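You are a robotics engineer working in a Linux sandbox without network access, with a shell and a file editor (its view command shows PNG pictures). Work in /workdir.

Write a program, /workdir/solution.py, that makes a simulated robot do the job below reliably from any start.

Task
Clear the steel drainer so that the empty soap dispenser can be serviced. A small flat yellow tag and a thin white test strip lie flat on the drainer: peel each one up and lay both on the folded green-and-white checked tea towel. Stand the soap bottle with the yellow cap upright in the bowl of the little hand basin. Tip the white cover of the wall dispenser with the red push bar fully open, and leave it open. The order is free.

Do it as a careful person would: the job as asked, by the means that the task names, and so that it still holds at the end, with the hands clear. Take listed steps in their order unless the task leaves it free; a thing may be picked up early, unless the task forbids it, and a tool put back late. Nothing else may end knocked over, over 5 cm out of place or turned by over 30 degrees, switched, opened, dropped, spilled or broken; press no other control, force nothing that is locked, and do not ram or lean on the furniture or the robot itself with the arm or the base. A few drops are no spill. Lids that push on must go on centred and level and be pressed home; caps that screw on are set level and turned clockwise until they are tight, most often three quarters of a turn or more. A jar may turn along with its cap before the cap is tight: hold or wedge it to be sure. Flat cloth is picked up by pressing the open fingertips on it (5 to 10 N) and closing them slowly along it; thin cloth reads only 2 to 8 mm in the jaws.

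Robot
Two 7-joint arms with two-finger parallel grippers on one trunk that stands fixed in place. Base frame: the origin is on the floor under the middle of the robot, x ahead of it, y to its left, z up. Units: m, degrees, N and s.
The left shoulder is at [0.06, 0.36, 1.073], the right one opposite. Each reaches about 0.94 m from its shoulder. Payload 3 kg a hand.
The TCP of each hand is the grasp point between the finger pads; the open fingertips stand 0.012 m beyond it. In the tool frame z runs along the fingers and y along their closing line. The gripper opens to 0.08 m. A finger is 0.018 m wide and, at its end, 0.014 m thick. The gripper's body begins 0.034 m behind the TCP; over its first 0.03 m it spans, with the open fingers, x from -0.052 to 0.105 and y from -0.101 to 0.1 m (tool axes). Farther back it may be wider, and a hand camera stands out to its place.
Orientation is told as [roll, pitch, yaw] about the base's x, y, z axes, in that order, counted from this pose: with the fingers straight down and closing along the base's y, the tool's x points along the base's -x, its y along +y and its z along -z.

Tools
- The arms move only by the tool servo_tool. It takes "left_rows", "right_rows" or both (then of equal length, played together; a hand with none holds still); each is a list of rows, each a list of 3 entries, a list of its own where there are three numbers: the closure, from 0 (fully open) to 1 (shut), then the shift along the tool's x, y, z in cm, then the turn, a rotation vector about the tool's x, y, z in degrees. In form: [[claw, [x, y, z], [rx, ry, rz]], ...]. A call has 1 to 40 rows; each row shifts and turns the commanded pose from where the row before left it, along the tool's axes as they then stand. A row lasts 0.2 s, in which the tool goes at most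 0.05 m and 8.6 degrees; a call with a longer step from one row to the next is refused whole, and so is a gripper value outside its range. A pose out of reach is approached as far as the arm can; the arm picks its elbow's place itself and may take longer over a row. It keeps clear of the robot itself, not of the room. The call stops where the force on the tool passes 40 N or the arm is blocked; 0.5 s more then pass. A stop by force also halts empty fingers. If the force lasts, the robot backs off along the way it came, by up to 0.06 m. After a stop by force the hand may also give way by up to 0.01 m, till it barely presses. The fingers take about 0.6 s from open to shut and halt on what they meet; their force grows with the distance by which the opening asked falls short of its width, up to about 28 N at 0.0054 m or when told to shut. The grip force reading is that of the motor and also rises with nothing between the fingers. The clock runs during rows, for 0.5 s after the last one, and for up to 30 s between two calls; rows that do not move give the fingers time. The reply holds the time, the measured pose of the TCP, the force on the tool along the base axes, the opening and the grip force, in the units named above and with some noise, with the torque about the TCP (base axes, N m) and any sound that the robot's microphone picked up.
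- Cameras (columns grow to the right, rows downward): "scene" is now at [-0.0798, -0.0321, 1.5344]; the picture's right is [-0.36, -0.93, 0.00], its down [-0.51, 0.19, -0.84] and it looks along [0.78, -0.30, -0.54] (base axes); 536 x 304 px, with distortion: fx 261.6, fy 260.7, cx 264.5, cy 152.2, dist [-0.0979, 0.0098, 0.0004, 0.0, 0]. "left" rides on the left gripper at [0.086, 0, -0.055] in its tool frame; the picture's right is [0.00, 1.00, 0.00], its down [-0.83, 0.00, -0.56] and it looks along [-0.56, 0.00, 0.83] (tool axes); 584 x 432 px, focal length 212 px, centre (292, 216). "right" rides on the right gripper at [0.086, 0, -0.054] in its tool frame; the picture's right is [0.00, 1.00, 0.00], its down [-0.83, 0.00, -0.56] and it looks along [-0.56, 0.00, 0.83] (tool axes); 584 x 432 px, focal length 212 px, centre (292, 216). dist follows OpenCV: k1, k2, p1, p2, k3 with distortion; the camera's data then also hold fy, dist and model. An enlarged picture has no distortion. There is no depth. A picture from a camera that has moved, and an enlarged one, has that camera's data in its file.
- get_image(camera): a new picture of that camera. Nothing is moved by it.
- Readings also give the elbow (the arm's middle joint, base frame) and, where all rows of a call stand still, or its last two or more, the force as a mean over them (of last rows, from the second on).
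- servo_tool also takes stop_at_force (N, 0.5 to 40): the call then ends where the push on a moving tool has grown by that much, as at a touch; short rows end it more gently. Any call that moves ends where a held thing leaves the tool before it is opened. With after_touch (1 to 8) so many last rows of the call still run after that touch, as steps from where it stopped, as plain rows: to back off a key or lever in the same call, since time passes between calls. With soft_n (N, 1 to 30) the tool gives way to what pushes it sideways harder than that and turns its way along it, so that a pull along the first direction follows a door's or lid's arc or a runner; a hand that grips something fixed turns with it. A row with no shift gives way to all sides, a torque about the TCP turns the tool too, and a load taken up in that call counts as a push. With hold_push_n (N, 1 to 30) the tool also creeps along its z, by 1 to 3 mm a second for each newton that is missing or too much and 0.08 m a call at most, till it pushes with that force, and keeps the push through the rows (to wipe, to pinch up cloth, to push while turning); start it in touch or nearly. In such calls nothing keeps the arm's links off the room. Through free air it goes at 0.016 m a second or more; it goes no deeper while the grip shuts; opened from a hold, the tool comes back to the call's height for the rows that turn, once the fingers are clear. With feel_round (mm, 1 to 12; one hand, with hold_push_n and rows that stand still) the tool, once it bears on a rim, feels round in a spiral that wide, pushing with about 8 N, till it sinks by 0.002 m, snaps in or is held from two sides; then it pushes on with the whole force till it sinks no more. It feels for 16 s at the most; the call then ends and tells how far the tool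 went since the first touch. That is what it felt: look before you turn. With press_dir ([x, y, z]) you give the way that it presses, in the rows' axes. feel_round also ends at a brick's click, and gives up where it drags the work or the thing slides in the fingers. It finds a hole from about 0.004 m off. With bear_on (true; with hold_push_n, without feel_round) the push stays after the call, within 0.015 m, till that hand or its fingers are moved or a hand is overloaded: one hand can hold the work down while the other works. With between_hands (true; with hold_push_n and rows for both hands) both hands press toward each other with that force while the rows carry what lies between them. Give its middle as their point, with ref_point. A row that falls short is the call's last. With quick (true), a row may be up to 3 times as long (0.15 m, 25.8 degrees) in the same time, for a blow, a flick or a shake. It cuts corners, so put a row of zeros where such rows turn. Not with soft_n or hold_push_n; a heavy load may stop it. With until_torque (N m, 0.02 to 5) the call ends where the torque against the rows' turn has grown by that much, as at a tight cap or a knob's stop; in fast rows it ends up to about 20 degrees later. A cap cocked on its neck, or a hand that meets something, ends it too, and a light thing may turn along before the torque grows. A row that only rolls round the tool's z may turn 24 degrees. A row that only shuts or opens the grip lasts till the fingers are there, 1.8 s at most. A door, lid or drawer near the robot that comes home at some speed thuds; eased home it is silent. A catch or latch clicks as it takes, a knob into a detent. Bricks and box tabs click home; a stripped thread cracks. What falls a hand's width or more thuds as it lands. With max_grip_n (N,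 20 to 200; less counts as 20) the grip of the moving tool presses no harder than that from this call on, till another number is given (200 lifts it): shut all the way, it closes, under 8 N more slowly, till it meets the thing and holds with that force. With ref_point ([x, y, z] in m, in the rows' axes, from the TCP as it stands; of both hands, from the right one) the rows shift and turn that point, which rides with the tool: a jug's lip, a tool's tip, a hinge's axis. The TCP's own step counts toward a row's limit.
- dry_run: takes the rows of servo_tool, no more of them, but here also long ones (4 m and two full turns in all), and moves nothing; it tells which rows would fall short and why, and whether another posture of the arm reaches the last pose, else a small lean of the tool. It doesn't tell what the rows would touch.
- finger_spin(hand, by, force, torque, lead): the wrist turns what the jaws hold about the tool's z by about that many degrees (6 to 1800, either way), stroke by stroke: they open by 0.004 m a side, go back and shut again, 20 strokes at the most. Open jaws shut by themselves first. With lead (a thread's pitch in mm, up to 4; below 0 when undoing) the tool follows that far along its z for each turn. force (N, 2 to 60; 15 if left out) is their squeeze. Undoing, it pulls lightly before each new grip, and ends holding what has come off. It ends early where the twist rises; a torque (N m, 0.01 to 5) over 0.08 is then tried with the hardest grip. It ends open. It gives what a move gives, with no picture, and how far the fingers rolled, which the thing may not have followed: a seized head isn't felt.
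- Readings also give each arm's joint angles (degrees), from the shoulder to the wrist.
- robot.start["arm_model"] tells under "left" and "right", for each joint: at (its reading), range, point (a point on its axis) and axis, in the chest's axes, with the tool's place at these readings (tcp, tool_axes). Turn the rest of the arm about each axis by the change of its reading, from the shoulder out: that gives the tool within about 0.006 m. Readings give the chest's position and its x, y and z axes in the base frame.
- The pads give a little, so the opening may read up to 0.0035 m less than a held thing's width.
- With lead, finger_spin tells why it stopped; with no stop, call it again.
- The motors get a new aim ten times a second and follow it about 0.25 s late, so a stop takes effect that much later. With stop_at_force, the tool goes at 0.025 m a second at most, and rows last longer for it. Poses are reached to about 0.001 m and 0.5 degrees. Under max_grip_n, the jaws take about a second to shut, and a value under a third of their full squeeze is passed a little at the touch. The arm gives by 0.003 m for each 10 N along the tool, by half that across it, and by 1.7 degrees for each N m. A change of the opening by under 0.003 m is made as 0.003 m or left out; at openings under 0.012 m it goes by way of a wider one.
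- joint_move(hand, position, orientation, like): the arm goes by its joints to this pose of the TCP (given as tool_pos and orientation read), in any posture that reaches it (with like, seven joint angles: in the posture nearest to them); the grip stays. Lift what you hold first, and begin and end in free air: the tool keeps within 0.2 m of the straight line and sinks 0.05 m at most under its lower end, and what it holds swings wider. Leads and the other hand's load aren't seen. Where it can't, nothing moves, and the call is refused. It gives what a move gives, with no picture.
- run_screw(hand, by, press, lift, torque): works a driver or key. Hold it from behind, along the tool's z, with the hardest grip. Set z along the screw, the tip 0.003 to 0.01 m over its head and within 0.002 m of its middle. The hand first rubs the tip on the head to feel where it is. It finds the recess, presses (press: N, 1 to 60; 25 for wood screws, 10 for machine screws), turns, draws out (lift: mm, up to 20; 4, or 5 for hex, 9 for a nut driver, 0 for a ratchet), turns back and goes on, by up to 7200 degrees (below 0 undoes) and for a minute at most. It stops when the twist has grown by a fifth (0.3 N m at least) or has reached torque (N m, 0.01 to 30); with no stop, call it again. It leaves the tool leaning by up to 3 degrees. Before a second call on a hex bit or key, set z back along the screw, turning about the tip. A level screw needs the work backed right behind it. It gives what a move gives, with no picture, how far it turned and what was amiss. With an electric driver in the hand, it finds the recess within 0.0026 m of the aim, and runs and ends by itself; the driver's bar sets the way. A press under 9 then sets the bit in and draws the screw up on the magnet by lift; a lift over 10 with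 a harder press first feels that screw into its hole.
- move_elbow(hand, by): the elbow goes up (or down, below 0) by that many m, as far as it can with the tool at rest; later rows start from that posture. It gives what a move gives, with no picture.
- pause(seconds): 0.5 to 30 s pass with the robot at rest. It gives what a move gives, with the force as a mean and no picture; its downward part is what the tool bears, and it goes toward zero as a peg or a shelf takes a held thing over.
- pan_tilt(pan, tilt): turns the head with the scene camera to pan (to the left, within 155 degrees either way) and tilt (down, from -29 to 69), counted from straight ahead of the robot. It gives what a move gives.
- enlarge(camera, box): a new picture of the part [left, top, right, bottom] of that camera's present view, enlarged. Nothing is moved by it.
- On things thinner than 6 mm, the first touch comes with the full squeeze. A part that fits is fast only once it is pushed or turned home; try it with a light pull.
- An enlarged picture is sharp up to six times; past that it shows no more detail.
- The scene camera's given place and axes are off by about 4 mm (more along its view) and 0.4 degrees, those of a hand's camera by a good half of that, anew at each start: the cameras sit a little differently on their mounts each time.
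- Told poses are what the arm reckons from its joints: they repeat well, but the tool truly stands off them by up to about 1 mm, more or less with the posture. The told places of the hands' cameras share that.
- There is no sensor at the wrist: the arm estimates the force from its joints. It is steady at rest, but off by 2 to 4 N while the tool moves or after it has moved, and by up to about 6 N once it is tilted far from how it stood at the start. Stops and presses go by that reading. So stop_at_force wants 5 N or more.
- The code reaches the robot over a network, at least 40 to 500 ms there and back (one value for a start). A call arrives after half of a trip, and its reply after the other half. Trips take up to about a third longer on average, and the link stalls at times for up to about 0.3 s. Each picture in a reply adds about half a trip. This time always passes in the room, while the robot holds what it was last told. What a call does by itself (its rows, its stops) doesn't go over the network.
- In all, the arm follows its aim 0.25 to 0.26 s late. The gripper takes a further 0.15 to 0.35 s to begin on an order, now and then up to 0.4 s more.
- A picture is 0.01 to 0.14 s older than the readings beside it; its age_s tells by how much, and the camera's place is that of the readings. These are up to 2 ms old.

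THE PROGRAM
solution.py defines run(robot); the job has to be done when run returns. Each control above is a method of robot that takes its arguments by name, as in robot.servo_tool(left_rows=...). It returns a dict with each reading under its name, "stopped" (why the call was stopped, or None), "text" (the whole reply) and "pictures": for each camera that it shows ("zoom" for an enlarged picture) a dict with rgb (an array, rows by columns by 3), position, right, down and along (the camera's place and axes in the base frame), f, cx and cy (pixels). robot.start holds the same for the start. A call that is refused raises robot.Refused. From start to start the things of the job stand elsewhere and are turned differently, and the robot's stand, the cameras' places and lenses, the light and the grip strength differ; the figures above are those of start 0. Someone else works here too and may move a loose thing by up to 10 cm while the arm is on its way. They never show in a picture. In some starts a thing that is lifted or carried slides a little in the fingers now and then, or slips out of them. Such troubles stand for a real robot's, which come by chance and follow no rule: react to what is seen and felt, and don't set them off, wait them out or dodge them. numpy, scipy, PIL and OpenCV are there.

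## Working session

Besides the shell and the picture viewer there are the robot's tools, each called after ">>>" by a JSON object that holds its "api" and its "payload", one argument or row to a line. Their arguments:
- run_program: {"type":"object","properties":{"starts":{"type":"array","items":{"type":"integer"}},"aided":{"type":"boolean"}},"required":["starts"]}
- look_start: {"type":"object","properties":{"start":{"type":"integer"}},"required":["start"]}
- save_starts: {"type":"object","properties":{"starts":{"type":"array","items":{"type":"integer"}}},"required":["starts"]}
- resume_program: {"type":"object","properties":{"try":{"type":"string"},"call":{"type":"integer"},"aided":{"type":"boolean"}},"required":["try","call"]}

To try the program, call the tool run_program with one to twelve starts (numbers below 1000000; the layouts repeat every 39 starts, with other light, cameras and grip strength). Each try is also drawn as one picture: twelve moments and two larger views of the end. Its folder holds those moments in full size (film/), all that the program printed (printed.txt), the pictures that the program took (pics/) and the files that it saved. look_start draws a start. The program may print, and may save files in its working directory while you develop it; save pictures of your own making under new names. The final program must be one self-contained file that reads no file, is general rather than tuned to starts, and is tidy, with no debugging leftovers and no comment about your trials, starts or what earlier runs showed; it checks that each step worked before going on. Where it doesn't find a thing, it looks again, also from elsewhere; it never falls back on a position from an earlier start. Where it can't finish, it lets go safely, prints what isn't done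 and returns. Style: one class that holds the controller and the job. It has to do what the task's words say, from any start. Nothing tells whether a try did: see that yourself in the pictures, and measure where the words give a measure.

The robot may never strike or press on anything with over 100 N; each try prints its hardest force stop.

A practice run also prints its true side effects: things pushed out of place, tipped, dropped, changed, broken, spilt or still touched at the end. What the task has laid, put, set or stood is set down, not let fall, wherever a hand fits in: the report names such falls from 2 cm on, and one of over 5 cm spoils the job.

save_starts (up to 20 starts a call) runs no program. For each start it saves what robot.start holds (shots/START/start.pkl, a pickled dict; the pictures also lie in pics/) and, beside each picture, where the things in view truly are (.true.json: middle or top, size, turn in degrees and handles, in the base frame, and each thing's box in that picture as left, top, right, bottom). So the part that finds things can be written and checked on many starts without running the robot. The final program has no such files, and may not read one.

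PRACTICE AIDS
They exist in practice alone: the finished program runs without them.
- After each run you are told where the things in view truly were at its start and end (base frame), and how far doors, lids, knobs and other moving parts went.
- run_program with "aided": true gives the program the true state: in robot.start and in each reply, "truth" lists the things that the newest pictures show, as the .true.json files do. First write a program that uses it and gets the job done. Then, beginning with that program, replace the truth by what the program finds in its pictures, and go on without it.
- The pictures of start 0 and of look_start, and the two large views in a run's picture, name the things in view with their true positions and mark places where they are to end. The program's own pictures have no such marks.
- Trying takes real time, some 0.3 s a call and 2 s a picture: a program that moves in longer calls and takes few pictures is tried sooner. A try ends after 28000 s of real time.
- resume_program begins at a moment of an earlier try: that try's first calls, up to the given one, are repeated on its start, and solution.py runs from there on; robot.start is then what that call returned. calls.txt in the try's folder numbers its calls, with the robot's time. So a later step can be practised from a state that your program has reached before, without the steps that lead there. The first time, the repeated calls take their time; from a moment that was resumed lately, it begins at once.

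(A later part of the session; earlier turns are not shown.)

>>> {"api": "run_program", "payload": {
  "starts": [2,3,4,16,17,19,21,22,23,24,26,28],
  "aided": true
}}

```text
start 2: the program ran to its end; ended at 329 s after 194 calls; force stops 0; side effects: none; picture: runs/027_start2/film.png
truly, at the start (base frame, m): plastic code tag middle [0.146, 0.683, 0.913], turned -124.0 degrees; folded tea towel middle [0.265, 1.067, 0.92], turned -92.0 degrees; sanitiser test stick middle [0.124, 0.783, 0.914], turned -136.0 degrees; hand soap refill middle [0.276, 0.754, 0.984], turned 32.0 degrees; hand basin top [0.675, 0.623, 0.78], turned -45.0 degrees; hand soap dispenser cover middle [0.698, 0.757, 1.306], turned to 0.0 degrees (shut 0.0, open 85.0); right door of the right wall cupboard middle [0.121, 0.902, 1.834], slid to 0.0 (shut 0.0, open 0.38)
truly, at the end (base frame, m): plastic code tag middle [0.277, 1.037, 0.93], turned -167.0 degrees; folded tea towel middle [0.265, 1.067, 0.92], turned -92.0 degrees; sanitiser test stick middle [0.259, 1.092, 0.931], turned -153.0 degrees; hand soap refill middle [0.692, 0.605, 0.852], turned -2.0 degrees; hand soap dispenser cover middle [0.67, 0.73, 1.448], turned to 85.0 degrees (shut 0.0, open 85.0)
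truly, parts that move: hand soap dispenser cover turns from 0 (shut) to 85 (open) degrees: 0 at the start, 0 to 85 on the way, 85 at the end; right door of the right wall cupboard slides from 0 (shut) to 380 (open) mm: 0 at the start, 0 to 0 on the way, 0 at the end; hand sanitiser dispenser cover turns from 0 (shut) to 85 (open) degrees: 0 at the start, 0 to 0 on the way, 0 at the end; hand sanitiser push bar slides from 0 (shut) to 12 (open) mm: -0 at the start, -0 to -0 on the way, -0 at the end; hand soap push bar slides from 0 (shut) to 12 (open) mm: -0 at the start, -0 to -0 on the way, -0 at the end; valve plunger slides from 0 (shut) to 5 (open) mm: -0 at the start, -0 to -0 on the way, -0 at the end
The job is done.
room err [-5.6  6.6] yaw 0.47 -> [-0.   1.6]  -> [-0.1  0.6]  | []

start 3: the program ran to its end; ended at 243 s after 169 calls; force stops 0; side effects: none; picture: runs/027_start3/film.png
truly, at the start (base frame, m): plastic code tag middle [0.672, -0.284, 0.913], turned -133.0 degrees; folded tea towel middle [0.851, 0.052, 0.92], turned -86.0 degrees; sanitiser test stick middle [0.701, -0.007, 0.914], turned -51.0 degrees; hand soap refill middle [0.753, -0.218, 0.984], turned -106.0 degrees; hand basin top [0.482, -0.675, 0.78], turned -135.0 degrees; hand soap dispenser cover middle [0.616, -0.698, 1.306], turned to 0.0 degrees (shut 0.0, open 85.0)
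truly, at the end (base frame, m): plastic code tag middle [0.825, 0.019, 0.93], turned 2.0 degrees; folded tea towel middle [0.851, 0.052, 0.92], turned -87.0 degrees; sanitiser test stick middle [0.848, 0.079, 0.931], turned -28.0 degrees; hand soap refill middle [0.462, -0.692, 0.852], turned -141.0 degrees; hand soap dispenser cover middle [0.588, -0.67, 1.448], turned to 85.0 degrees (shut 0.0, open 85.0); hand soap push bar middle [0.498, -0.58, 1.475], slid to -0.0 (shut 0.0, open 0.012)
truly, parts that move: hand soap dispenser cover turns from 0 (shut) to 85 (open) degrees: 0 at the start, 0 to 85 on the way, 85 at the end; hand soap push bar slides from 0 (shut) to 12 (open) mm: -0 at the start, -0 to -0 on the way, -0 at the end; hand sanitiser dispenser cover turns from 0 (shut) to 85 (open) degrees: 0 at the start, 0 to 0 on the way, 0 at the end; hand sanitiser push bar slides from 0 (shut) to 12 (open) mm: -0 at the start, -0 to -0 on the way, -0 at the end; right door of the right wall cupboard slides from 0 (shut) to 380 (open) mm: 0 at the start, 0 to 0 on the way, 0 at the end
The job is done.
room err [-4.7  2.2] yaw 0.27 -> [0.3 0.2]  -> [-0.1  1.1]  | []

start 4: the program ran to its end; ended at 288 s after 174 calls; force stops 0; side effects: none; picture: runs/027_start4/film.png
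truly, at the start (base frame, m): plastic code tag middle [0.554, 0.11, 0.913], turned 29.0 degrees; folded tea towel middle [0.851, -0.212, 0.92], turned -102.0 degrees; sanitiser test stick middle [0.509, -0.082, 0.914], turned 32.0 degrees; hand soap refill middle [0.656, -0.249, 0.984], turned -18.0 degrees; hand basin top [0.482, -0.604, 0.78], turned -135.0 degrees; hand soap dispenser cover middle [0.616, -0.627, 1.306], turned to 0.0 degrees (shut 0.0, open 85.0)
truly, at the end (base frame, m): plastic code tag middle [0.805, -0.218, 0.93], turned 78.0 degrees; folded tea towel middle [0.851, -0.212, 0.92], turned -102.0 degrees; sanitiser test stick middle [0.853, -0.162, 0.931], turned 167.0 degrees; hand soap refill middle [0.462, -0.62, 0.852], turned -54.0 degrees; hand soap dispenser cover middle [0.588, -0.6, 1.448], turned to 85.0 degrees (shut 0.0, open 85.0); hand soap push bar middle [0.498, -0.509, 1.475], slid to -0.0 (shut 0.0, open 0.012)
truly, parts that move: hand soap dispenser cover turns from 0 (shut) to 85 (open) degrees: 0 at the start, 0 to 85 on the way, 85 at the end; hand soap push bar slides from 0 (shut) to 12 (open) mm: -0 at the start, -0 to -0 on the way, -0 at the end; hand sanitiser dispenser cover turns from 0 (shut) to 85 (open) degrees: 0 at the start, 0 to 0 on the way, 0 at the end; hand sanitiser push bar slides from 0 (shut) to 12 (open) mm: -0 at the start, -0 to -0 on the way, -0 at the end
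The job is done.
room err [ 3.8 -7.2] yaw -0.48 -> [-0.   1.3]  -> [-1.  1.]  | []

start 16: the program ran to its end; ended at 304 s after 198 calls; force stops 0; side effects: none; picture: runs/027_start16/film.png
truly, at the start (base frame, m): plastic code tag middle [0.338, -0.089, 0.913], turned 145.0 degrees; folded tea towel middle [0.768, -0.093, 0.92], turned -157.0 degrees; sanitiser test stick middle [0.52, 0.143, 0.914], turned -137.0 degrees; hand soap refill middle [0.562, -0.032, 0.984], turned -94.0 degrees; hand basin top [0.411, -0.605, 0.78], turned -135.0 degrees; hand soap dispenser cover middle [0.545, -0.627, 1.306], turned to 0.0 degrees (shut 0.0, open 85.0)
truly, at the end (base frame, m): plastic code tag middle [0.743, -0.115, 0.93], turned 126.0 degrees; folded tea towel middle [0.768, -0.093, 0.92], turned -157.0 degrees; sanitiser test stick middle [0.752, -0.049, 0.931], turned -158.0 degrees; hand soap refill middle [0.39, -0.621, 0.852], turned -125.0 degrees; hand soap dispenser cover middle [0.518, -0.6, 1.448], turned to 85.0 degrees (shut 0.0, open 85.0); hand soap push bar middle [0.427, -0.509, 1.475], slid to -0.0 (shut 0.0, open 0.012)
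truly, parts that move: hand soap dispenser cover turns from 0 (shut) to 85 (open) degrees: 0 at the start, 0 to 85 on the way, 85 at the end; hand soap push bar slides from 0 (shut) to 12 (open) mm: -0 at the start, -0 to -0 on the way, -0 at the end; hand sanitiser dispenser cover turns from 0 (shut) to 85 (open) degrees: 0 at the start, 0 to 0 on the way, 0 at the end; hand sanitiser push bar slides from 0 (shut) to 12 (open) mm: -0 at the start, -0 to -0 on the way, -0 at the end; right door of the right wall cupboard slides from 0 (shut) to 380 (open) mm: 0 at the start, 0 to 0 on the way, 0 at the end
Trouble: the hand does not see the strip where it was.
The job is done.
room err [-2.1  4.4] yaw 0.05 -> [ 1.  -0.8]  -> [0.6 0.1]  | []

start 17: the program ran to its end; ended at 367 s after 216 calls; force stops 0; side effects: none; picture: runs/027_start17/film.png
truly, at the start (base frame, m): plastic code tag middle [0.057, 0.775, 0.913], turned -6.0 degrees; folded tea towel middle [0.259, 1.055, 0.92], turned 91.0 degrees; sanitiser test stick middle [0.11, 0.627, 0.914], turned 151.0 degrees; hand soap refill middle [0.306, 0.759, 0.984], turned -127.0 degrees; hand basin top [0.746, 0.623, 0.78], turned -45.0 degrees; hand soap dispenser cover middle [0.768, 0.757, 1.306], turned to 0.0 degrees (shut 0.0, open 85.0); right door of the right wall cupboard middle [0.192, 0.902, 1.834], slid to 0.0 (shut 0.0, open 0.38)
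truly, at the end (base frame, m): plastic code tag middle [0.268, 1.02, 0.93], turned -1.0 degrees; folded tea towel middle [0.259, 1.055, 0.92], turned 91.0 degrees; sanitiser test stick middle [0.26, 1.078, 0.931], turned -150.0 degrees; hand soap refill middle [0.764, 0.604, 0.852], turned -163.0 degrees; hand soap dispenser cover middle [0.741, 0.73, 1.448], turned to 85.0 degrees (shut 0.0, open 85.0)
truly, parts that move: hand soap dispenser cover turns from 0 (shut) to 85 (open) degrees: 0 at the start, 0 to 85 on the way, 85 at the end; right door of the right wall cupboard slides from 0 (shut) to 380 (open) mm: 0 at the start, 0 to 0 on the way, 0 at the end; towel dispenser cover turns from 0 (shut) to 54 (open) degrees: 0 at the start, 0 to 0 on the way, 0 at the end; hand sanitiser dispenser cover turns from 0 (shut) to 85 (open) degrees: 0 at the start, 0 to 0 on the way, 0 at the end; hand sanitiser push bar slides from 0 (shut) to 12 (open) mm: -0 at the start, -0 to -0 on the way, -0 at the end; hand soap push bar slides from 0 (shut) to 12 (open) mm: -0 at the start, -0 to -0 on the way, -0 at the end; valve plunger slides from 0 (shut) to 5 (open) mm: -0 at the start, -0 to -0 on the way, -0 at the end
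Trouble: the tag is not in the fingers.
Trouble: the tag is not in the fingers.
The job is done.
room err [ 6.2 -2.2] yaw 0.26 -> [1.4 0.4]  -> [0.7 0.6]  | []

start 19: the program ran to its end; ended at 345 s after 223 calls; force stops 0; side effects: none; picture: runs/027_start19/film.png
truly, at the start (base frame, m): plastic code tag middle [0.399, -0.055, 0.913], turned 133.0 degrees; folded tea towel middle [0.689, -0.272, 0.92], turned -103.0 degrees; sanitiser test stick middle [0.553, 0.191, 0.914], turned -161.0 degrees; hand soap refill middle [0.51, 0.004, 0.984], turned -120.0 degrees; hand basin top [0.411, -0.605, 0.78], turned -135.0 degrees; hand soap dispenser cover middle [0.545, -0.627, 1.306], turned to 0.0 degrees (shut 0.0, open 85.0)
truly, at the end (base frame, m): plastic code tag middle [0.657, -0.299, 0.93], turned 151.0 degrees; folded tea towel middle [0.689, -0.272, 0.92], turned -103.0 degrees; sanitiser test stick middle [0.688, -0.249, 0.931], turned 134.0 degrees; hand soap refill middle [0.39, -0.621, 0.852], turned -155.0 degrees; hand basin top [0.411, -0.605, 0.78], turned -135.0 degrees; hand soap dispenser cover middle [0.518, -0.6, 1.448], turned to 85.0 degrees (shut 0.0, open 85.0); hand soap push bar middle [0.427, -0.509, 1.474], slid to -0.0 (shut 0.0, open 0.012)
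truly, parts that move: hand soap dispenser cover turns from 0 (shut) to 85 (open) degrees: 0 at the start, 0 to 85 on the way, 85 at the end; hand soap push bar slides from 0 (shut) to 12 (open) mm: -0 at the start, -0 to -0 on the way, -0 at the end; hand sanitiser dispenser cover turns from 0 (shut) to 85 (open) degrees: 0 at the start, 0 to 0 on the way, 0 at the end; hand sanitiser push bar slides from 0 (shut) to 12 (open) mm: -0 at the start, -0 to -0 on the way, -0 at the end; right door of the right wall cupboard slides from 0 (shut) to 380 (open) mm: 0 at the start, 0 to 0 on the way, 0 at the end
Trouble: the tag is not in the fingers.
Trouble: the hand does not see the tag where it was.
The job is done.
room err [-1.7 -0.1] yaw -0.06 -> [0.8 0.1]  -> [1.3 0.4]  | []

start 21: the program ran to its end; ended at 331 s after 233 calls; force stops 0; side effects: none; picture: runs/027_start21/film.png
truly, at the start (base frame, m): plastic code tag middle [0.324, 0.103, 0.913], turned 108.0 degrees; folded tea towel middle [0.493, 0.263, 0.92], turned -171.0 degrees; sanitiser test stick middle [0.422, -0.009, 0.914], turned 155.0 degrees; hand soap refill middle [0.754, -0.06, 0.984], turned -40.0 degrees; hand soap dispenser cover middle [0.879, -0.408, 1.306], turned to 0.0 degrees (shut 0.0, open 85.0)
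truly, at the end (base frame, m): plastic code tag middle [0.463, 0.252, 0.93], turned 113.0 degrees; folded tea towel middle [0.494, 0.264, 0.92], turned -171.0 degrees; sanitiser test stick middle [0.516, 0.276, 0.931], turned 128.0 degrees; hand soap refill middle [0.763, -0.514, 0.852], turned -77.0 degrees; hand soap dispenser cover middle [0.84, -0.408, 1.448], turned to 85.0 degrees (shut 0.0, open 85.0); hand soap push bar middle [0.712, -0.408, 1.475], slid to -0.0 (shut 0.0, open 0.012); hand sanitiser dispenser cover middle [0.879, -0.586, 1.306], turned to 0.0 degrees (shut 0.0, open 85.0); hand sanitiser push bar middle [0.841, -0.586, 1.18], slid to -0.0 (shut 0.0, open 0.012)
truly, parts that move: hand soap dispenser cover turns from 0 (shut) to 85 (open) degrees: 0 at the start, 0 to 85 on the way, 85 at the end; hand sanitiser dispenser cover turns from 0 (shut) to 85 (open) degrees: 0 at the start, 0 to 0 on the way, 0 at the end; hand soap push bar slides from 0 (shut) to 12 (open) mm: -0 at the start, -0 to -0 on the way, -0 at the end; hand sanitiser push bar slides from 0 (shut) to 12 (open) mm: -0 at the start, -0 to -0 on the way, -0 at the end; sink tap spout turns from 0 (shut) to 88 (open) degrees: 0 at the start, 0 to 0 on the way, 0 at the end; sink tap lever turns from 0 (shut) to 30 (open) degrees: -0 at the start, -0 to -0 on the way, -0 at the end
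Trouble: the tag is not in the fingers.
Trouble: the fingers did not get down beside the tag.
The job is done.
room err [-2.3 -7.3] yaw -0.24 -> [-1.1 -0.8]  -> [-0.2  0.3]  | ['slide tag']

start 22: the program ran to its end; ended at 306 s after 200 calls; force stops 0; side effects: none; picture: runs/027_start22/film.png
truly, at the start (base frame, m): plastic code tag middle [0.316, 0.185, 0.913], turned -142.0 degrees; folded tea towel middle [0.763, 0.487, 0.92], turned 108.0 degrees; sanitiser test stick middle [0.335, 0.304, 0.914], turned -38.0 degrees; hand soap refill middle [0.48, 0.159, 0.984], turned -68.0 degrees; hand soap dispenser cover middle [0.879, -0.108, 1.306], turned to 0.0 degrees (shut 0.0, open 85.0)
truly, at the end (base frame, m): plastic code tag middle [0.734, 0.493, 0.93], turned -88.0 degrees; folded tea towel middle [0.763, 0.487, 0.92], turned 108.0 degrees; sanitiser test stick middle [0.793, 0.495, 0.931], turned -104.0 degrees; hand soap refill middle [0.764, -0.213, 0.852], turned -106.0 degrees; hand soap dispenser cover middle [0.84, -0.108, 1.448], turned to 85.0 degrees (shut 0.0, open 85.0); hand soap push bar middle [0.712, -0.108, 1.474], slid to -0.0 (shut 0.0, open 0.012); hand sanitiser dispenser cover middle [0.879, -0.286, 1.306], turned to 0.0 degrees (shut 0.0, open 85.0); hand sanitiser push bar middle [0.841, -0.286, 1.18], slid to -0.0 (shut 0.0, open 0.012)
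truly, parts that move: hand soap dispenser cover turns from 0 (shut) to 85 (open) degrees: 0 at the start, 0 to 85 on the way, 85 at the end; hand soap push bar slides from 0 (shut) to 12 (open) mm: -0 at the start, -0 to -0 on the way, -0 at the end; hand sanitiser dispenser cover turns from 0 (shut) to 85 (open) degrees: 0 at the start, 0 to 0 on the way, 0 at the end; hand sanitiser push bar slides from 0 (shut) to 12 (open) mm: -0 at the start, -0 to -0 on the way, -0 at the end; sink tap spout turns from 0 (shut) to 88 (open) degrees: 0 at the start, 0 to 0 on the way, 0 at the end; upper linen drawer slides from 0 (shut) to 336 (open) mm: 0 at the start, 0 to 0 on the way, 0 at the end
Trouble: the tag is not in the fingers.
The job is done.
room err [0.5 5.4] yaw 0.11 -> [-0.3  0.3]  -> [-0.2  0.5]  | []

start 23: the program ran to its end; ended at 293 s after 190 calls; force stops 0; side effects: none; picture: runs/027_start23/film.png
truly, at the start (base frame, m): plastic code tag middle [0.464, 0.268, 0.913], turned -173.0 degrees; folded tea towel middle [0.76, 0.596, 0.92], turned 9.0 degrees; sanitiser test stick middle [0.547, 0.307, 0.914], turned -98.0 degrees; hand soap refill middle [0.619, 0.203, 0.984], turned -2.0 degrees; hand basin top [0.768, -0.087, 0.78], turned -90.0 degrees; hand soap dispenser cover middle [0.879, -0.008, 1.306], turned to 0.0 degrees (shut 0.0, open 85.0)
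truly, at the end (base frame, m): plastic code tag middle [0.766, 0.552, 0.93], turned -172.0 degrees; folded tea towel middle [0.76, 0.596, 0.92], turned 9.0 degrees; sanitiser test stick middle [0.758, 0.609, 0.931], turned -142.0 degrees; hand soap refill middle [0.762, -0.113, 0.852], turned -40.0 degrees; hand soap dispenser cover middle [0.84, -0.008, 1.448], turned to 85.0 degrees (shut 0.0, open 85.0); upper linen drawer middle [0.623, -0.69, 1.074], slid to 0.0 (shut 0.0, open 0.336)
truly, parts that move: hand soap dispenser cover turns from 0 (shut) to 85 (open) degrees: 0 at the start, 0 to 85 on the way, 85 at the end; hand sanitiser dispenser cover turns from 0 (shut) to 85 (open) degrees: 0 at the start, 0 to 0 on the way, 0 at the end; upper linen drawer slides from 0 (shut) to 336 (open) mm: 0 at the start, 0 to 0 on the way, 0 at the end; hand soap push bar slides from 0 (shut) to 12 (open) mm: -0 at the start, -0 to -0 on the way, -0 at the end; hand sanitiser push bar slides from 0 (shut) to 12 (open) mm: -0 at the start, -0 to -0 on the way, -0 at the end; valve plunger slides from 0 (shut) to 5 (open) mm: -0 at the start, -0 to -0 on the way, -0 at the end; sink tap spout turns from 0 (shut) to 88 (open) degrees: 0 at the start, 0 to 0 on the way, 0 at the end
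Trouble: the bottle is not in the fingers.
The job is done.
room err [2.5 0.4] yaw -0.02 -> [ 0.3 -0.9]  -> [ 0.9 -1. ]  | []

start 24: the program ran to its end; ended at 293 s after 165 calls; force stops 0; side effects: none; picture: runs/027_start24/film.png
truly, at the start (base frame, m): plastic code tag middle [0.347, -0.052, 0.913], turned 38.0 degrees; folded tea towel middle [0.764, 0.257, 0.92], turned -35.0 degrees; sanitiser test stick middle [0.322, 0.272, 0.914], turned -96.0 degrees; hand soap refill middle [0.605, -0.043, 0.984], turned -60.0 degrees; hand basin top [0.768, -0.387, 0.78], turned -90.0 degrees; hand soap dispenser cover middle [0.879, -0.308, 1.306], turned to 0.0 degrees (shut 0.0, open 85.0)
truly, at the end (base frame, m): plastic code tag middle [0.771, 0.217, 0.93], turned 38.0 degrees; folded tea towel middle [0.764, 0.257, 0.92], turned -35.0 degrees; sanitiser test stick middle [0.744, 0.261, 0.931], turned -155.0 degrees; hand soap refill middle [0.765, -0.413, 0.852], turned -95.0 degrees; hand soap dispenser cover middle [0.84, -0.308, 1.448], turned to 85.0 degrees (shut 0.0, open 85.0); hand soap push bar middle [0.712, -0.308, 1.475], slid to -0.0 (shut 0.0, open 0.012)
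truly, parts that move: hand soap dispenser cover turns from 0 (shut) to 85 (open) degrees: 0 at the start, 0 to 85 on the way, 85 at the end; right door of the right wall cupboard slides from 0 (shut) to 380 (open) mm: 0 at the start, 0 to 0 on the way, 0 at the end; hand sanitiser dispenser cover turns from 0 (shut) to 85 (open) degrees: 0 at the start, 0 to 0 on the way, 0 at the end; hand soap push bar slides from 0 (shut) to 12 (open) mm: -0 at the start, -0 to -0 on the way, -0 at the end; hand sanitiser push bar slides from 0 (shut) to 12 (open) mm: -0 at the start, -0 to -0 on the way, -0 at the end
The job is done.
room err [-0.7  1.4] yaw -0.07 -> [ 0.3 -0.4]  -> [0.2 1.7]  | []

start 26: the program ran to its end; ended at 283 s after 174 calls; force stops 0; side effects: none; picture: runs/027_start26/film.png
truly, at the start (base frame, m): plastic code tag middle [0.484, 0.094, 0.913], turned 70.0 degrees; folded tea towel middle [0.796, 0.39, 0.92], turned 133.0 degrees; sanitiser test stick middle [0.449, 0.489, 0.914], turned 87.0 degrees; hand soap refill middle [0.767, 0.161, 0.984], turned -131.0 degrees; hand soap dispenser cover middle [0.929, -0.158, 1.306], turned to 0.0 degrees (shut 0.0, open 85.0)
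truly, at the end (base frame, m): plastic code tag middle [0.766, 0.408, 0.93], turned 55.0 degrees; folded tea towel middle [0.796, 0.39, 0.92], turned 133.0 degrees; sanitiser test stick middle [0.817, 0.381, 0.931], turned 70.0 degrees; hand soap refill middle [0.819, -0.262, 0.852], turned -166.0 degrees; hand soap dispenser cover middle [0.89, -0.158, 1.448], turned to 85.0 degrees (shut 0.0, open 85.0); hand soap push bar middle [0.762, -0.158, 1.475], slid to -0.0 (shut 0.0, open 0.012)
truly, parts that move: hand soap dispenser cover turns from 0 (shut) to 85 (open) degrees: 0 at the start, 0 to 85 on the way, 85 at the end; hand soap push bar slides from 0 (shut) to 12 (open) mm: -0 at the start, -0 to -0 on the way, -0 at the end; hand sanitiser dispenser cover turns from 0 (shut) to 85 (open) degrees: 0 at the start, 0 to 0 on the way, 0 at the end; hand sanitiser push bar slides from 0 (shut) to 12 (open) mm: -0 at the start, -0 to -0 on the way, -0 at the end; right door of the right wall cupboard slides from 0 (shut) to 380 (open) mm: 0 at the start, 0 to 0 on the way, 0 at the end; towel dispenser cover turns from 0 (shut) to 54 (open) degrees: 0 at the start, 0 to 0 on the way, 0 at the end
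The job is done.
room err [ 7.6 -0.9] yaw 0.01 -> [ 0.8 -0.6]  -> [0.6 0.3]  | []

start 28: the program ran to its end; ended at 343 s after 203 calls; force stops 0; side effects: none; picture: runs/027_start28/film.png
truly, at the start (base frame, m): plastic code tag middle [0.449, 0.284, 0.913], turned 44.0 degrees; folded tea towel middle [0.618, 0.673, 0.92], turned -145.0 degrees; sanitiser test stick middle [0.335, 0.43, 0.914], turned 109.0 degrees; hand soap refill middle [0.455, 0.428, 0.984], turned 79.0 degrees; hand soap dispenser cover middle [0.879, -0.008, 1.306], turned to 0.0 degrees (shut 0.0, open 85.0); hand sanitiser push bar middle [0.841, -0.186, 1.18], slid to -0.0 (shut 0.0, open 0.012); hand sanitiser dispenser cover middle [0.879, -0.186, 1.306], turned to 0.0 degrees (shut 0.0, open 85.0); upper linen drawer middle [0.623, -0.69, 1.074], slid to 0.0 (shut 0.0, open 0.336)
truly, at the end (base frame, m): plastic code tag middle [0.647, 0.665, 0.93], turned 47.0 degrees; folded tea towel middle [0.618, 0.673, 0.92], turned -145.0 degrees; sanitiser test stick middle [0.602, 0.698, 0.931], turned 62.0 degrees; hand soap refill middle [0.77, -0.113, 0.852], turned 8.0 degrees; hand soap dispenser cover middle [0.84, -0.008, 1.448], turned to 85.0 degrees (shut 0.0, open 85.0); upper linen drawer middle [0.623, -0.69, 1.074], slid to 0.0 (shut 0.0, open 0.336)
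truly, parts that move: hand soap dispenser cover turns from 0 (shut) to 85 (open) degrees: 0 at the start, 0 to 85 on the way, 85 at the end; hand sanitiser push bar slides from 0 (shut) to 12 (open) mm: -0 at the start, -0 to -0 on the way, -0 at the end; hand sanitiser dispenser cover turns from 0 (shut) to 85 (open) degrees: 0 at the start, 0 to 0 on the way, 0 at the end; upper linen drawer slides from 0 (shut) to 336 (open) mm: 0 at the start, 0 to 0 on the way, 0 at the end; hand soap push bar slides from 0 (shut) to 12 (open) mm: -0 at the start, -0 to -0 on the way, -0 at the end; towel dispenser cover turns from 0 (shut) to 54 (open) degrees: 0 at the start, 0 to 0 on the way, 0 at the end; right door of the right wall cupboard slides from 0 (shut) to 380 (open) mm: 0 at the start, 0 to 0 on the way, 0 at the end
Trouble: the hand does not see the tag where it was.
The job is done.
room err [4.9 3. ] yaw 0.40 -> [-1.  -0.2]  -> [0.1 0.7]  | []
```

```bash
cd /workdir; ls; ls dev; ls runs | tail -5; wc -l dev/p*.py; cat dev/build.sh
```

```text
__pycache__
dev
pics
runs
shots
solution.py
start0
view
aided.py
barshape.py
build.sh
cache.py
calib.py
data.py
devtools.py
draw.py
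evalhand.py
evalroom.py
evalroom2.py
evalscene.py
geo.py
kin.py
legs.py
lib0.py
logged.py
m.py
mont.py
old_aided_solution.py
ov.py
p1_head.py
p1b_vision.py
p2_motion.py
p3_see.py
p3a_cam.py
p4_job.py
p5_run.py
plancheck.py
rect.py
restcheck.py
sing.py
slips.py
sub.py
truth.py
vis.py
027_start24
027_start26
027_start28
027_start3
027_start4
  199 dev/p1_head.py
  192 dev/p1b_vision.py
  308 dev/p2_motion.py
  235 dev/p3_see.py
   25 dev/p3a_cam.py
  341 dev/p4_job.py
    4 dev/p5_run.py
   47 dev/plancheck.py
 1351 total
#!/bin/bash
cd /workdir/dev
if [ "$1" = final ]; then cat p1_head.py p1b_vision.py p2_motion.py p3_see.py p4_job.py p5_run.py > ../solution.py
else cat p1_head.py p1b_vision.py p2_motion.py p3_see.py p4_job.py logged.py $1 > ../solution.py; fi
python -m py_compile ../solution.py && wc -l ../solution.py
```

```bash
cd /workdir/dev; cat p1_head.py p1b_vision.py
```

```text
"""Clears the drainer, stands the soap bottle in the hand basin and opens the soap dispenser.

All places are in a room frame that is fitted to the pictures: its origin is on the floor under
the hinge of the soap dispenser, x points into the wall, y to the left along it and z up.
"""
from collections import Counter, namedtuple
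from itertools import product

import cv2
import numpy as np
from scipy.optimize import least_squares
from scipy.spatial.transform import Rotation

HANDS = ("left", "right")
UP = np.array([0.0, 0.0, 1.0])
FINGERS_DOWN = np.diag([-1.0, 1.0, -1.0])

# ---- the arm (the left one is the mirror image of the right one)
SHOULDER = np.array([0.06, -0.36, 1.073])
UPPER_ARM = np.array([0.0825, 0.0, 0.316])
FOREARM = np.array([-0.0825, 0.0, 0.384])
WRIST_TO_TCP = np.array([-0.088, 0.0, 0.207])
Q_MIN = np.radians([-164, -99, -164, 6, -164, -33, -209])
Q_MAX = np.radians([164, 99, 164, 174, 164, 179, 119])
READY = (-15, -15, 0, 100, 0, 95, -30)      # a posture from which the work is near
SAG = 0.07                  # for each radian of a joint move, elbow and wrist may sink so much more than the tool
TIP = 0.012                 # the fingertips stand this far beyond the TCP
FINGER_HALF_WIDTH = 0.009
FINGER_THICKNESS = 0.014
FULL_GAP = 0.08
# what a hand's camera sees of its gripper, in the tool frame: a shut finger, the palm, the back of an open pad
FINGER = np.array([(x, y, z) for x in (-0.011, 0.011)
                   for y, z in ((0, 0.011), (0.015, 0.011), (0, -0.01), (0.008, -0.036), (0.034, -0.036))])
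PALM = np.array(list(product((-0.05, 0.021), (-0.15, 0.15), (-0.034, -0.06))))
PAD_EDGE = np.array([(0.01, 0.0488, 0.011), (0.01, 0.0485, -0.006), (-0.008, 0.048, -0.006)])
# balls that cover the arm: link, x, y, z in the link's frame, radius; the fingers come last
BALLS = np.array([
    (1, 0, 0.06, 0, 0.075), (1, 0, -0.06, 0, 0.075), (1, 0, 0, 0.12, 0.062), (1, 0, 0, 0.18, 0.06),
    (2, 0, 0, 0.23, 0.062), (2, 0.04, 0.03, 0.28, 0.06),
    (3, 0, 0.055, 0, 0.065), (3, 0, -0.055, 0, 0.065), (3, -0.045, -0.03, 0.05, 0.06),
    (3, -0.0825, 0, 0.1, 0.06), (4, 0, 0, -0.22, 0.06), (4, 0, 0.04, -0.175, 0.055),
    (4, 0, 0.075, -0.13, 0.04), (4, 0, 0.085, -0.085, 0.04), (4, 0, 0.085, -0.045, 0.04),
    (4, 0, 0.07, 0, 0.06), (5, 0, 0, 0, 0.055), (5, -0.045, 0, 0, 0.055),
    (5, -0.088, 0, -0.025, 0.055), (5, -0.088, 0, 0.02, 0.052), (6, 0, 0, -0.13, 0.05),
    *[(6, 0, y, -0.122, 0.03) for y in (-0.05, 0.05)],
    *[(6, 0, y, -0.105, 0.025) for y in (-0.08, 0.08)],
    *[(6, 0, y, -0.086, 0.03) for y in (-0.075, -0.038, 0, 0.038, 0.075)],
    *[(6, 0, y, -0.055, 0.023) for y in (-0.082, -0.055, -0.027, 0, 0.027, 0.055, 0.082)],
    (6, -0.036, 0, -0.085, 0.024), (6, 0.05, 0, -0.085, 0.012), (6, 0.086, 0, -0.058, 0.024),
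    *[(6, 0, y, -0.008, 0.022) for y in (-0.045, 0, 0.045)]])
FINGER_BALLS = 3
SHOULDER_BALLS = 2
UPPER_ARM_BALLS = 6
FIRST_WRIST_BALL = 15
# balls that cover the head and its mast, in the base frame
MAST = np.array([(-0.12, 0, z, 0.04) for z in np.arange(0.8, 1.5, 0.07)] + [(-0.11, 0, 1.55, 0.12)])

# ---- the fixed furniture, as boxes: x from, x to, y from, y to, z from, z to
DRAINER_Z = 0.912
FURNITURE = {
    "wall": (0.012, 0.5, -2, 3, 0, 3),
    "sink unit": (-0.69, 0.1, 0.158, 2.5, 0, DRAINER_Z),
    "front rim": (-0.69, -0.673, 0.158, 2.5, 0.8, 0.924),
    "side rim": (-0.69, 0.1, 0.158, 0.178, 0.8, 0.924),
    "sink tap": (-0.3, 0.1, 1.1, 1.35, 0.9, 1.3),
    "basin": (-0.295, 0.1, -0.275, 0.148, 0.5, 0.914),
    "basin tap": (-0.1, 0.1, 0.05, 0.135, 0.9, 1.045),
    "spout": (-0.155, -0.07, 0.0, 0.08, 0.99, 1.055),
    "sanitiser bottle": (-0.072, 0.1, -0.195, -0.095, 0.9, 1.07),
    "soap dispenser": (-0.107, 0.1, -0.065, 0.065, 1.152, 1.42),
    "sanitiser dispenser": (-0.107, 0.1, -0.243, -0.113, 1.152, 1.42),
    "plaster box": (-0.09, 0.1, 0.135, 0.23, 1.275, 1.515),
    "wall cupboard": (-0.37, 0.1, 0.235, 2.5, 1.5, 2.5),
    "paper dispenser": (-0.25, 0.1, -0.16, 0.11, 1.6, 2.1),
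    "first aid box": (-0.2, 0.1, -1.0, -0.4, 1.55, 2.1),
    "cabinet": (-0.468, 0.1, -1.5, -0.273, 0, 1.243),
    "cabinet handles": (-0.51, -0.4, -1.0, -0.5, 0, 1.14),
}
OVER_DRAINER = (-0.67, -0.02, 0.16, 0.8, 0.9, 1.06)     # where the bottle may stand
OPEN_COVER = (-0.275, 0.1, -0.065, 0.065, 1.152, 1.53)
DRAINER = (-0.673, -0.012, 0.178, 0.8)      # inside its rims: x from, x to, y from, y to
BASIN = (-0.26, -0.093, -0.25, 0.09)
BASIN_FLOOR = np.array([-0.169, -0.079, 0.78])
BASIN_APPROACH = ((-0.25, 0.13), (-0.235, -0.04))       # round the spout
HINGE = np.array([0.0, 0.0, 1.398])
BAR_EDGE = np.array([-0.088, 0.0, 1.153])   # the red bar's lower back edge, by which the cover is lifted
BAR = np.array([(x, side * y, z) for side in (-1, 1) for x, y, z in (       # the red bar's corners
    (-0.0985, 0.047, 1.203), (-0.09, 0.0466, 1.2034), (-0.092, 0.048, 1.171), (-0.106, 0.047, 1.168),
    (-0.091, 0.027, 1.1556), (-0.11, 0.0275, 1.154))])
TO_BLUE_BAR = np.array([0.0, -0.178, 0.0])
FULLY_OPEN = np.radians(85)

# ---- the loose things: length, width, height
SIZES = {"towel": (0.152, 0.152, 0.017), "bottle": (0.081, 0.055, 0.144),
         "tag": (0.07, 0.04, 0.002), "strip": (0.16, 0.01, 0.004)}
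CAP_WIDTH, CAP_HEIGHT = 0.028, 0.017
STRIP_PAD = 0.022           # the length of its orange end
CHECK = 0.034               # from one green stripe of the towel to the next; there are five each way
FLAT = ("tag", "strip")
# how each is sought: the height and thickness of what is seen of it (of the bottle, its cap), the turn
# after which it looks the same, the steps of the search in turn and in place, and the least score
Look = namedtuple("Look", "height thickness period swing step sure")
LOOKS = {"towel": Look(0.008, 0, 90, 5, 0.003, 0.47), "bottle": Look(0.1355, CAP_HEIGHT, 1, 1, 0.002, 0.66),
         "tag": Look(0.001, 0.002, 180, 10, 0.0025, 0.6), "strip": Look(0.002, 0.004, 360, 4, 0.002, 0.71)}
HIDDEN = 0.4                # what a clue counts for where it is out of sight
GLARE = 205                 # nothing white stands out from steel that is as bright as this
TOWEL_Z = DRAINER_Z + SIZES["towel"][2]
CARRY = 0.035               # how high things are carried
LEANS = np.radians([0, -15, 15, -28, -40])
STEPS = {"bottle": "stand the soap bottle in the basin", "tag": "lay the tag on the towel",
         "strip": "lay the test strip on the towel", "cover": "tip the dispenser's cover open"}
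CAMERA = np.array([0.086, 0, -0.055])       # in the tool frame
CAMERA_LEAN = np.radians(34)
TRIES = 6

Clue = namedtuple("Clue", "shade contrast reverse weight inner outer")
Thing = namedtuple("Thing", "at yaw")       # the middle of its underside, the way of its long side


class Trouble(Exception):
    """A step did not go as planned."""


def unit(v):
    v = np.asarray(v, float)
    return v / np.linalg.norm(v, axis=-1, keepdims=True)


def turn(axis, angle):
    """Rotation matrices about the x (0), y (1) or z (2) axis."""
    i, j = (axis + 1) % 3, (axis + 2) % 3
    R = np.zeros(np.shape(angle) + (3, 3))
    R[..., axis, axis] = 1
    R[..., i, i] = R[..., j, j] = np.cos(angle)
    R[..., j, i] = np.sin(angle)
    R[..., i, j] = -R[..., j, i]
    return R


def heading(angle):
    return np.stack([np.cos(angle), np.sin(angle), 0.0 * angle], -1)


def wrap(angle, period=2 * np.pi):
    return (angle + period / 2) % period - period / 2


def downward(yaw, lean=0.0):
    """Tool axes with level closing line; the fingers lean towards yaw, away from the camera."""
    return turn(2, yaw) @ turn(1, -lean) @ FINGERS_DOWN


def between(start, end, count):
    """So many poses from start (left out) to end, on the straight way."""
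    (p0, R0), (p1, R1) = start, end
    share = np.arange(1, count + 1)[:, None] / count
    swing = Rotation.from_matrix(R0.T @ R1).as_rotvec()
    return p0 + share * (p1 - p0), R0 @ Rotation.from_rotvec(share * swing).as_matrix()


def steps(start, end, length, angle):
    """The number of steps of at most this length and angle from one pose to another."""
    swing = np.arccos(np.clip((np.trace(start[1].T @ end[1]) - 1) / 2, -1, 1))
    return max(1, int(np.ceil(max(np.linalg.norm(end[0] - start[0]) / length, swing / angle))))


def tips_below(lean):
    """How far the lowest edge of leaning fingers is under the TCP."""
    return TIP * np.cos(lean) + FINGER_HALF_WIDTH * abs(np.sin(lean))


def raised(pose, height, back=0.0):
    """The pose moved up, and back along the fingers."""
    return pose[0] + height * UP - back * pose[1][:, 2], pose[1]


def carried(pose, start, end):
    """The pose moved along with a thing that goes from start to end."""
    R = turn(2, end.yaw - start.yaw)
    return end.at + R @ (pose[0] - start.at), R @ pose[1]


def outline(thing, length, width):
    """Points round a level rectangle; thing.at may hold many places."""
    edge = [(u, v, 0) for u in np.linspace(-1, 1, 9) for v in (-1, 0, 1) if abs(u) == 1 or v]
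    return thing.at[..., None, :] + (np.array(edge) * [length / 2, width / 2, 0]) @ turn(2, thing.yaw).T


def outside(points, thing, length, width):
    """How far points are outside a level rectangle; below zero they are inside."""
    over = np.abs((points - thing.at) @ turn(2, thing.yaw))[..., :2] - [length / 2, width / 2]
    return np.linalg.norm(np.maximum(over, 0), axis=-1) + np.minimum(over.max(-1), 0)


def fingerprints(thing, gap):
    """Points round the two fingertips that stand on either side of a thing."""
    aside = (gap + FINGER_THICKNESS) / 2 * heading(thing.yaw + np.pi / 2)
    return np.concatenate([outline(Thing(thing.at + side * aside, thing.yaw), 2 * FINGER_HALF_WIDTH, FINGER_THICKNESS)
                           for side in (-1, 1)], -2)

# ---------------------------------------------------------------------- finding things in pictures

def project(view, points):
    local = (points - view["position"]) @ view["axes"]
    return view["f"] * local[..., :2] / np.maximum(local[..., 2:], 1e-3) + [view["cx"], view["cy"]]


def sights(view, pixels):
    """The lines of sight through pixels."""
    flat = (np.asarray(pixels, float) - [view["cx"], view["cy"]]) / view["f"]
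    return unit(np.concatenate([flat, np.ones_like(flat[..., :1])], -1) @ view["axes"].T)


def shades(rgb):
    """Measures of colour whose contrasts depend on neither the exposure nor the colour cast."""
    r, g, b = np.log(np.moveaxis(rgb, -1, 0) + np.float32(10))
    return {"yellow": (r + g) / 2 - b, "green": g - r, "white": b, "red": r - g - abs(g - b), "blue": b - r}


def edge(shade, contrast, weight, start, end, count, margin, reverse=0.0):
    """A clue across a straight edge that has the thing to its left."""
    points = np.linspace(start, end, 2 * count + 1)[1::2]
    out = margin * unit([end[1] - start[1], start[0] - end[0]])
    return Clue(shade, contrast, reverse, weight, points - out, points + out)


def clues(name, margin):
    """What a thing looks like from above, probed so far to either side of its edges."""
    if name == "bottle":
        rim = heading(np.radians(np.arange(24) * 15 - 37.5))[:, :2].reshape(4, 6, 2)
        return [Clue("yellow", 0.35, 0, 0.25, arc * (CAP_WIDTH / 2 - margin), arc * (CAP_WIDTH / 2 + margin)) for arc in rim]
    if name == "towel":
        spots, cells = (np.array(list(product(np.arange(-last, last + 1), repeat=2))) * CHECK for last in (2, 1.5))
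        ways = CHECK / 2 * np.array([(1, 0), (0, 1), (-1, 0), (0, -1)])
        return ([Clue("green", 0.1, 0, 0.375, spots, spots + np.where(spots > 0, -way, way)) for way in ways[:2]]
                + [Clue("white", 0.09, 0, 0.0625, cells, cells + way) for way in ways])
    x, y = np.array(SIZES[name][:2]) / 2
    if name == "tag":
        corners = [(x, -y), (x, y), (-x, y), (-x, -y), (x, -y)]
        return [edge("yellow", 0.45, 0.25, a, b, 5, margin) for a, b in zip(corners, corners[1:])]
    pad, half = x - STRIP_PAD, -STRIP_PAD / 2
    tip = [(pad, -y), (x, -y), (x, y), (pad, y), (pad, -y)]
    shaft = [(pad, y), (half, y), (-x, y), (-x, -y), (half, -y), (pad, -y)]
    return ([edge("yellow", 0.2, 0.1, a, b, 2, margin) for a, b in zip(tip, tip[1:])]
            + [edge("white", 0.1, 0.12, a, b, count, margin, 0.7) for a, b, count in zip(shaft, shaft[1:], (6, 6, 2, 6, 6))])


def match(view, name, around, radius, yaws, step):
    """How well a thing fits the picture at the places of a level grid: scores, best yaws, places."""
    height, thickness = LOOKS[name].height, LOOKS[name].thickness
    count, border = int(radius / step), int((SIZES[name][0] * 0.6 + SIZES[name][1] * 0.2 + 0.02) / step)
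    ticks = np.arange(-count - border, count + border + 1) * step
    grid = np.stack(np.broadcast_arrays(ticks[:, None], ticks, height), -1) + around
    sight = around + height * UP - view["position"]
    rgb = cv2.GaussianBlur(view["rgb"], (0, 0), 0.3 + 0.4 * step * view["f"] / np.linalg.norm(sight))
    pixels = project(view, grid).astype(np.float32)
    top = cv2.remap(rgb.astype(np.float32), pixels, None, cv2.INTER_LINEAR)
    maps = shades(top)
    maps["green"] = cv2.dilate(maps["green"], np.ones((3, 3)))              # the towel's check is wavy,
    maps["green"][(maps["yellow"] > 0.9) | (top[..., 0] > 240)] = np.nan    # and the tag or glare may hide it
    for values in maps.values():
        values[cv2.remap(view["free"], pixels, None, cv2.INTER_NEAREST) == 0] = np.nan
    ground = dict(maps, white=np.where(top[..., 2] > GLARE, np.nan, maps["white"]))
    skew = thickness / 2 * sight[:2] / sight[2]

    def window(values, offset):
        i, j = border + np.clip(np.round(offset / step).astype(int), -border, border)
        return values[i:i + 2 * count + 1, j:j + 2 * count + 1]

    scores = np.zeros((len(yaws), 2 * count + 1, 2 * count + 1), np.float32)
    for score, yaw in zip(scores, yaws):
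        R = turn(2, yaw)[:2, :2]
        for clue in clues(name, 1.6 * step):
            total, hidden = np.float32(0), np.float32(0)
            for inner, outer in zip(clue.inner @ R.T, clue.outer @ R.T):
                grown = skew * np.sign((outer - inner) @ skew)
                seen = np.tanh((window(maps[clue.shade], inner + grown) - window(ground[clue.shade], outer + grown)) / clue.contrast)
                total, hidden = total + np.where(np.isnan(seen), 0, seen), hidden + np.isnan(seen)
            total = np.maximum(total, -clue.reverse * total) + HIDDEN * hidden
            score += clue.weight * np.log(np.maximum(total / len(clue.inner), 0.05))
    return np.exp(scores.max(0)), yaws[scores.argmax(0)], window(grid, np.zeros(2)) - height * UP


def candidates(view, name, around, radius):
    """The likeliest places of a thing near a point, each with its score, best first."""
    look = LOOKS[name]
    score, yaw, at = match(view, name, around, radius, np.radians(np.arange(0, look.period, look.swing)), look.step)
    peaks = np.argwhere(score == cv2.dilate(score, np.ones((11, 11))))
    peaks = peaks[np.argsort(-score[tuple(peaks.T)])[:8]]
    return [(score[i, j], Thing(at[i, j], yaw[i, j])) for i, j in peaks]


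def sharpen(view, name, thing):
    """The exact place of a thing that was roughly found."""
    look = LOOKS[name]
    yaws = thing.yaw + np.radians(look.swing) * np.linspace(-1, 1, 11)
    score, yaw, at = match(view, name, thing.at, 2.5 * look.step, yaws, look.step / 3)
    best = np.unravel_index(score.argmax(), score.shape)
    return Thing(at[best], yaw[best])


def mount_error(view, pose):
    """Where a hand's camera truly is, against its told place, by the edges of its open fingers' pads."""
    edges = np.concatenate([np.linspace(a, b, 11)[2:-2] for a, b in zip(PAD_EDGE, PAD_EDGE[1:])])
    bright = cv2.GaussianBlur(shades(view["rgb"])["white"], (0, 0), 0.8)
    best = np.zeros(3)
    for reach in (0.012, 0.0015):
        offsets = best + np.array(list(product(np.linspace(-reach, reach, 21), repeat=3)))
        score = 0
        for side in (-1, 1):
            points = pose[0] + (edges * [1, side, 1] - offsets[:, None]) @ pose[1].T
            pixels = project(view, points).astype(np.float32)
            finger, pad = (cv2.remap(bright, pixels + np.float32([aside, 0]), None, cv2.INTER_LINEAR)
                           for aside in (2 * side, -2 * side))
            score += np.tanh((finger - pad) / 0.6).mean(-1) / 2
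        best = offsets[score.argmax()]
    return best, score.max()


def patches(view, colour):
    """The outlines of the red or the blue patches in a picture, largest first."""
    rgb = cv2.GaussianBlur(view["rgb"].astype(np.float32), (0, 0), 0.7)
    excess = rgb @ np.float32([1, -1, 0] if colour == "red" else [-1, 0, 1])
    _, labels, stats, _ = cv2.connectedComponentsWithStats(np.uint8(shades(rgb)[colour] > 0.4))
    found = []
    for k in 1 + np.argsort(-stats[1:, cv2.CC_STAT_AREA])[:6]:
        if stats[k, cv2.CC_STAT_AREA] > 40:
            near = cv2.dilate(np.uint8(labels == k), np.ones((5, 5))) > 0
            inside = near & (excess > np.percentile(excess[labels == k], 30) / 2)
            found.append(max(cv2.findContours(np.uint8(inside), cv2.RETR_EXTERNAL, cv2.CHAIN_APPROX_SIMPLE)[0],
                             key=cv2.contourArea)[:, 0].astype(float))
    return found


def misfit(view, corners, patch):
    """By how many pixels the silhouette of a solid stands out over a patch, all round."""
    ways = heading(np.radians(np.arange(0, 360, 15)))[:, :2].T
    return (project(view, corners) @ ways).max(0) - (patch @ ways).max(0) - 0.3


def matching(view, colour, corners):
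    """The patch of this colour, if there is one, that has the size of a solid and lies about where it does."""
    size = np.ptp(project(view, corners), axis=0).max()
    misses = [(misfit(view, corners, patch) / size, patch) for patch in patches(view, colour)]
    return [patch for miss, patch in misses
            if np.abs(miss).max() < 0.5 and np.abs(miss + np.roll(miss, len(miss) // 2)).max() < 0.2][:1]


def displacement(view, solids):
    """How far coloured solids (colour and corners) stand off their places in a picture, or None."""
    seen = [(corners, patch) for colour, corners in solids for patch in matching(view, colour, corners)]
    if not seen:
        return None
    return least_squares(lambda x: np.concatenate([x[2:] / 0.003] + [misfit(view, corners + x, patch) for corners, patch in seen]),
                         np.zeros(3), x_scale=0.001, loss="soft_l1").x


def red_bar(angle):
    return HINGE + (BAR - HINGE) @ turn(1, angle).T


def bar_pair(view):
    """Where the red and the blue push bar are, if both are in the picture: the room's origin and yaw."""
    def place(patch):
        sight = sights(view, (patch.min(0) + patch.max(0)) / 2)
        return view["position"] + sight * (BAR[:, 2].mean() - view["position"][2]) / sight[2]

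    best, least = None, 0.08
    for red, blue in product(patches(view, "red"), patches(view, "blue")):
        apart = place(red) - place(blue)
        yaw = np.arctan2(-apart[0], apart[1])
        origin = (place(red) - turn(2, yaw) @ BAR.mean(0)) * [1, 1, 0]
        miss = max(np.abs(misfit(view, origin + bar @ turn(2, yaw).T, patch)).mean() / np.ptp(patch, axis=0).max()
                   for bar, patch in ((BAR, red), (BAR + TO_BLUE_BAR, blue)))
        if miss < least:
            best, least = (origin, yaw), miss
    return best


def squareness(view):
    """The small turn (a rotation vector) from the frame's axes to the straight edges in a picture."""
    lines = cv2.createLineSegmentDetector().detect(cv2.cvtColor(view["rgb"], cv2.COLOR_RGB2GRAY))[0].reshape(-1, 2, 2)
    lengths = np.linalg.norm(lines[:, 0] - lines[:, 1], axis=-1)
    ends, lengths = sights(view, lines[lengths > 12]), lengths[lengths > 12]
    normals, slack = unit(np.cross(ends[:, 0], ends[:, 1])), 0.003 + 0.4 / lengths

    def misses(swing):
        return np.abs(normals @ Rotation.from_rotvec(swing).as_matrix()).min(-1) / slack

    start = min((yaw * UP for yaw in np.linspace(-0.2, 0.2, 81)), key=lambda swing: np.log1p(misses(swing) ** 2).sum())
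    return least_squares(lambda swing: np.append(misses(swing), swing[:2] / 0.007), start, loss="cauchy", x_scale=0.01).x
```

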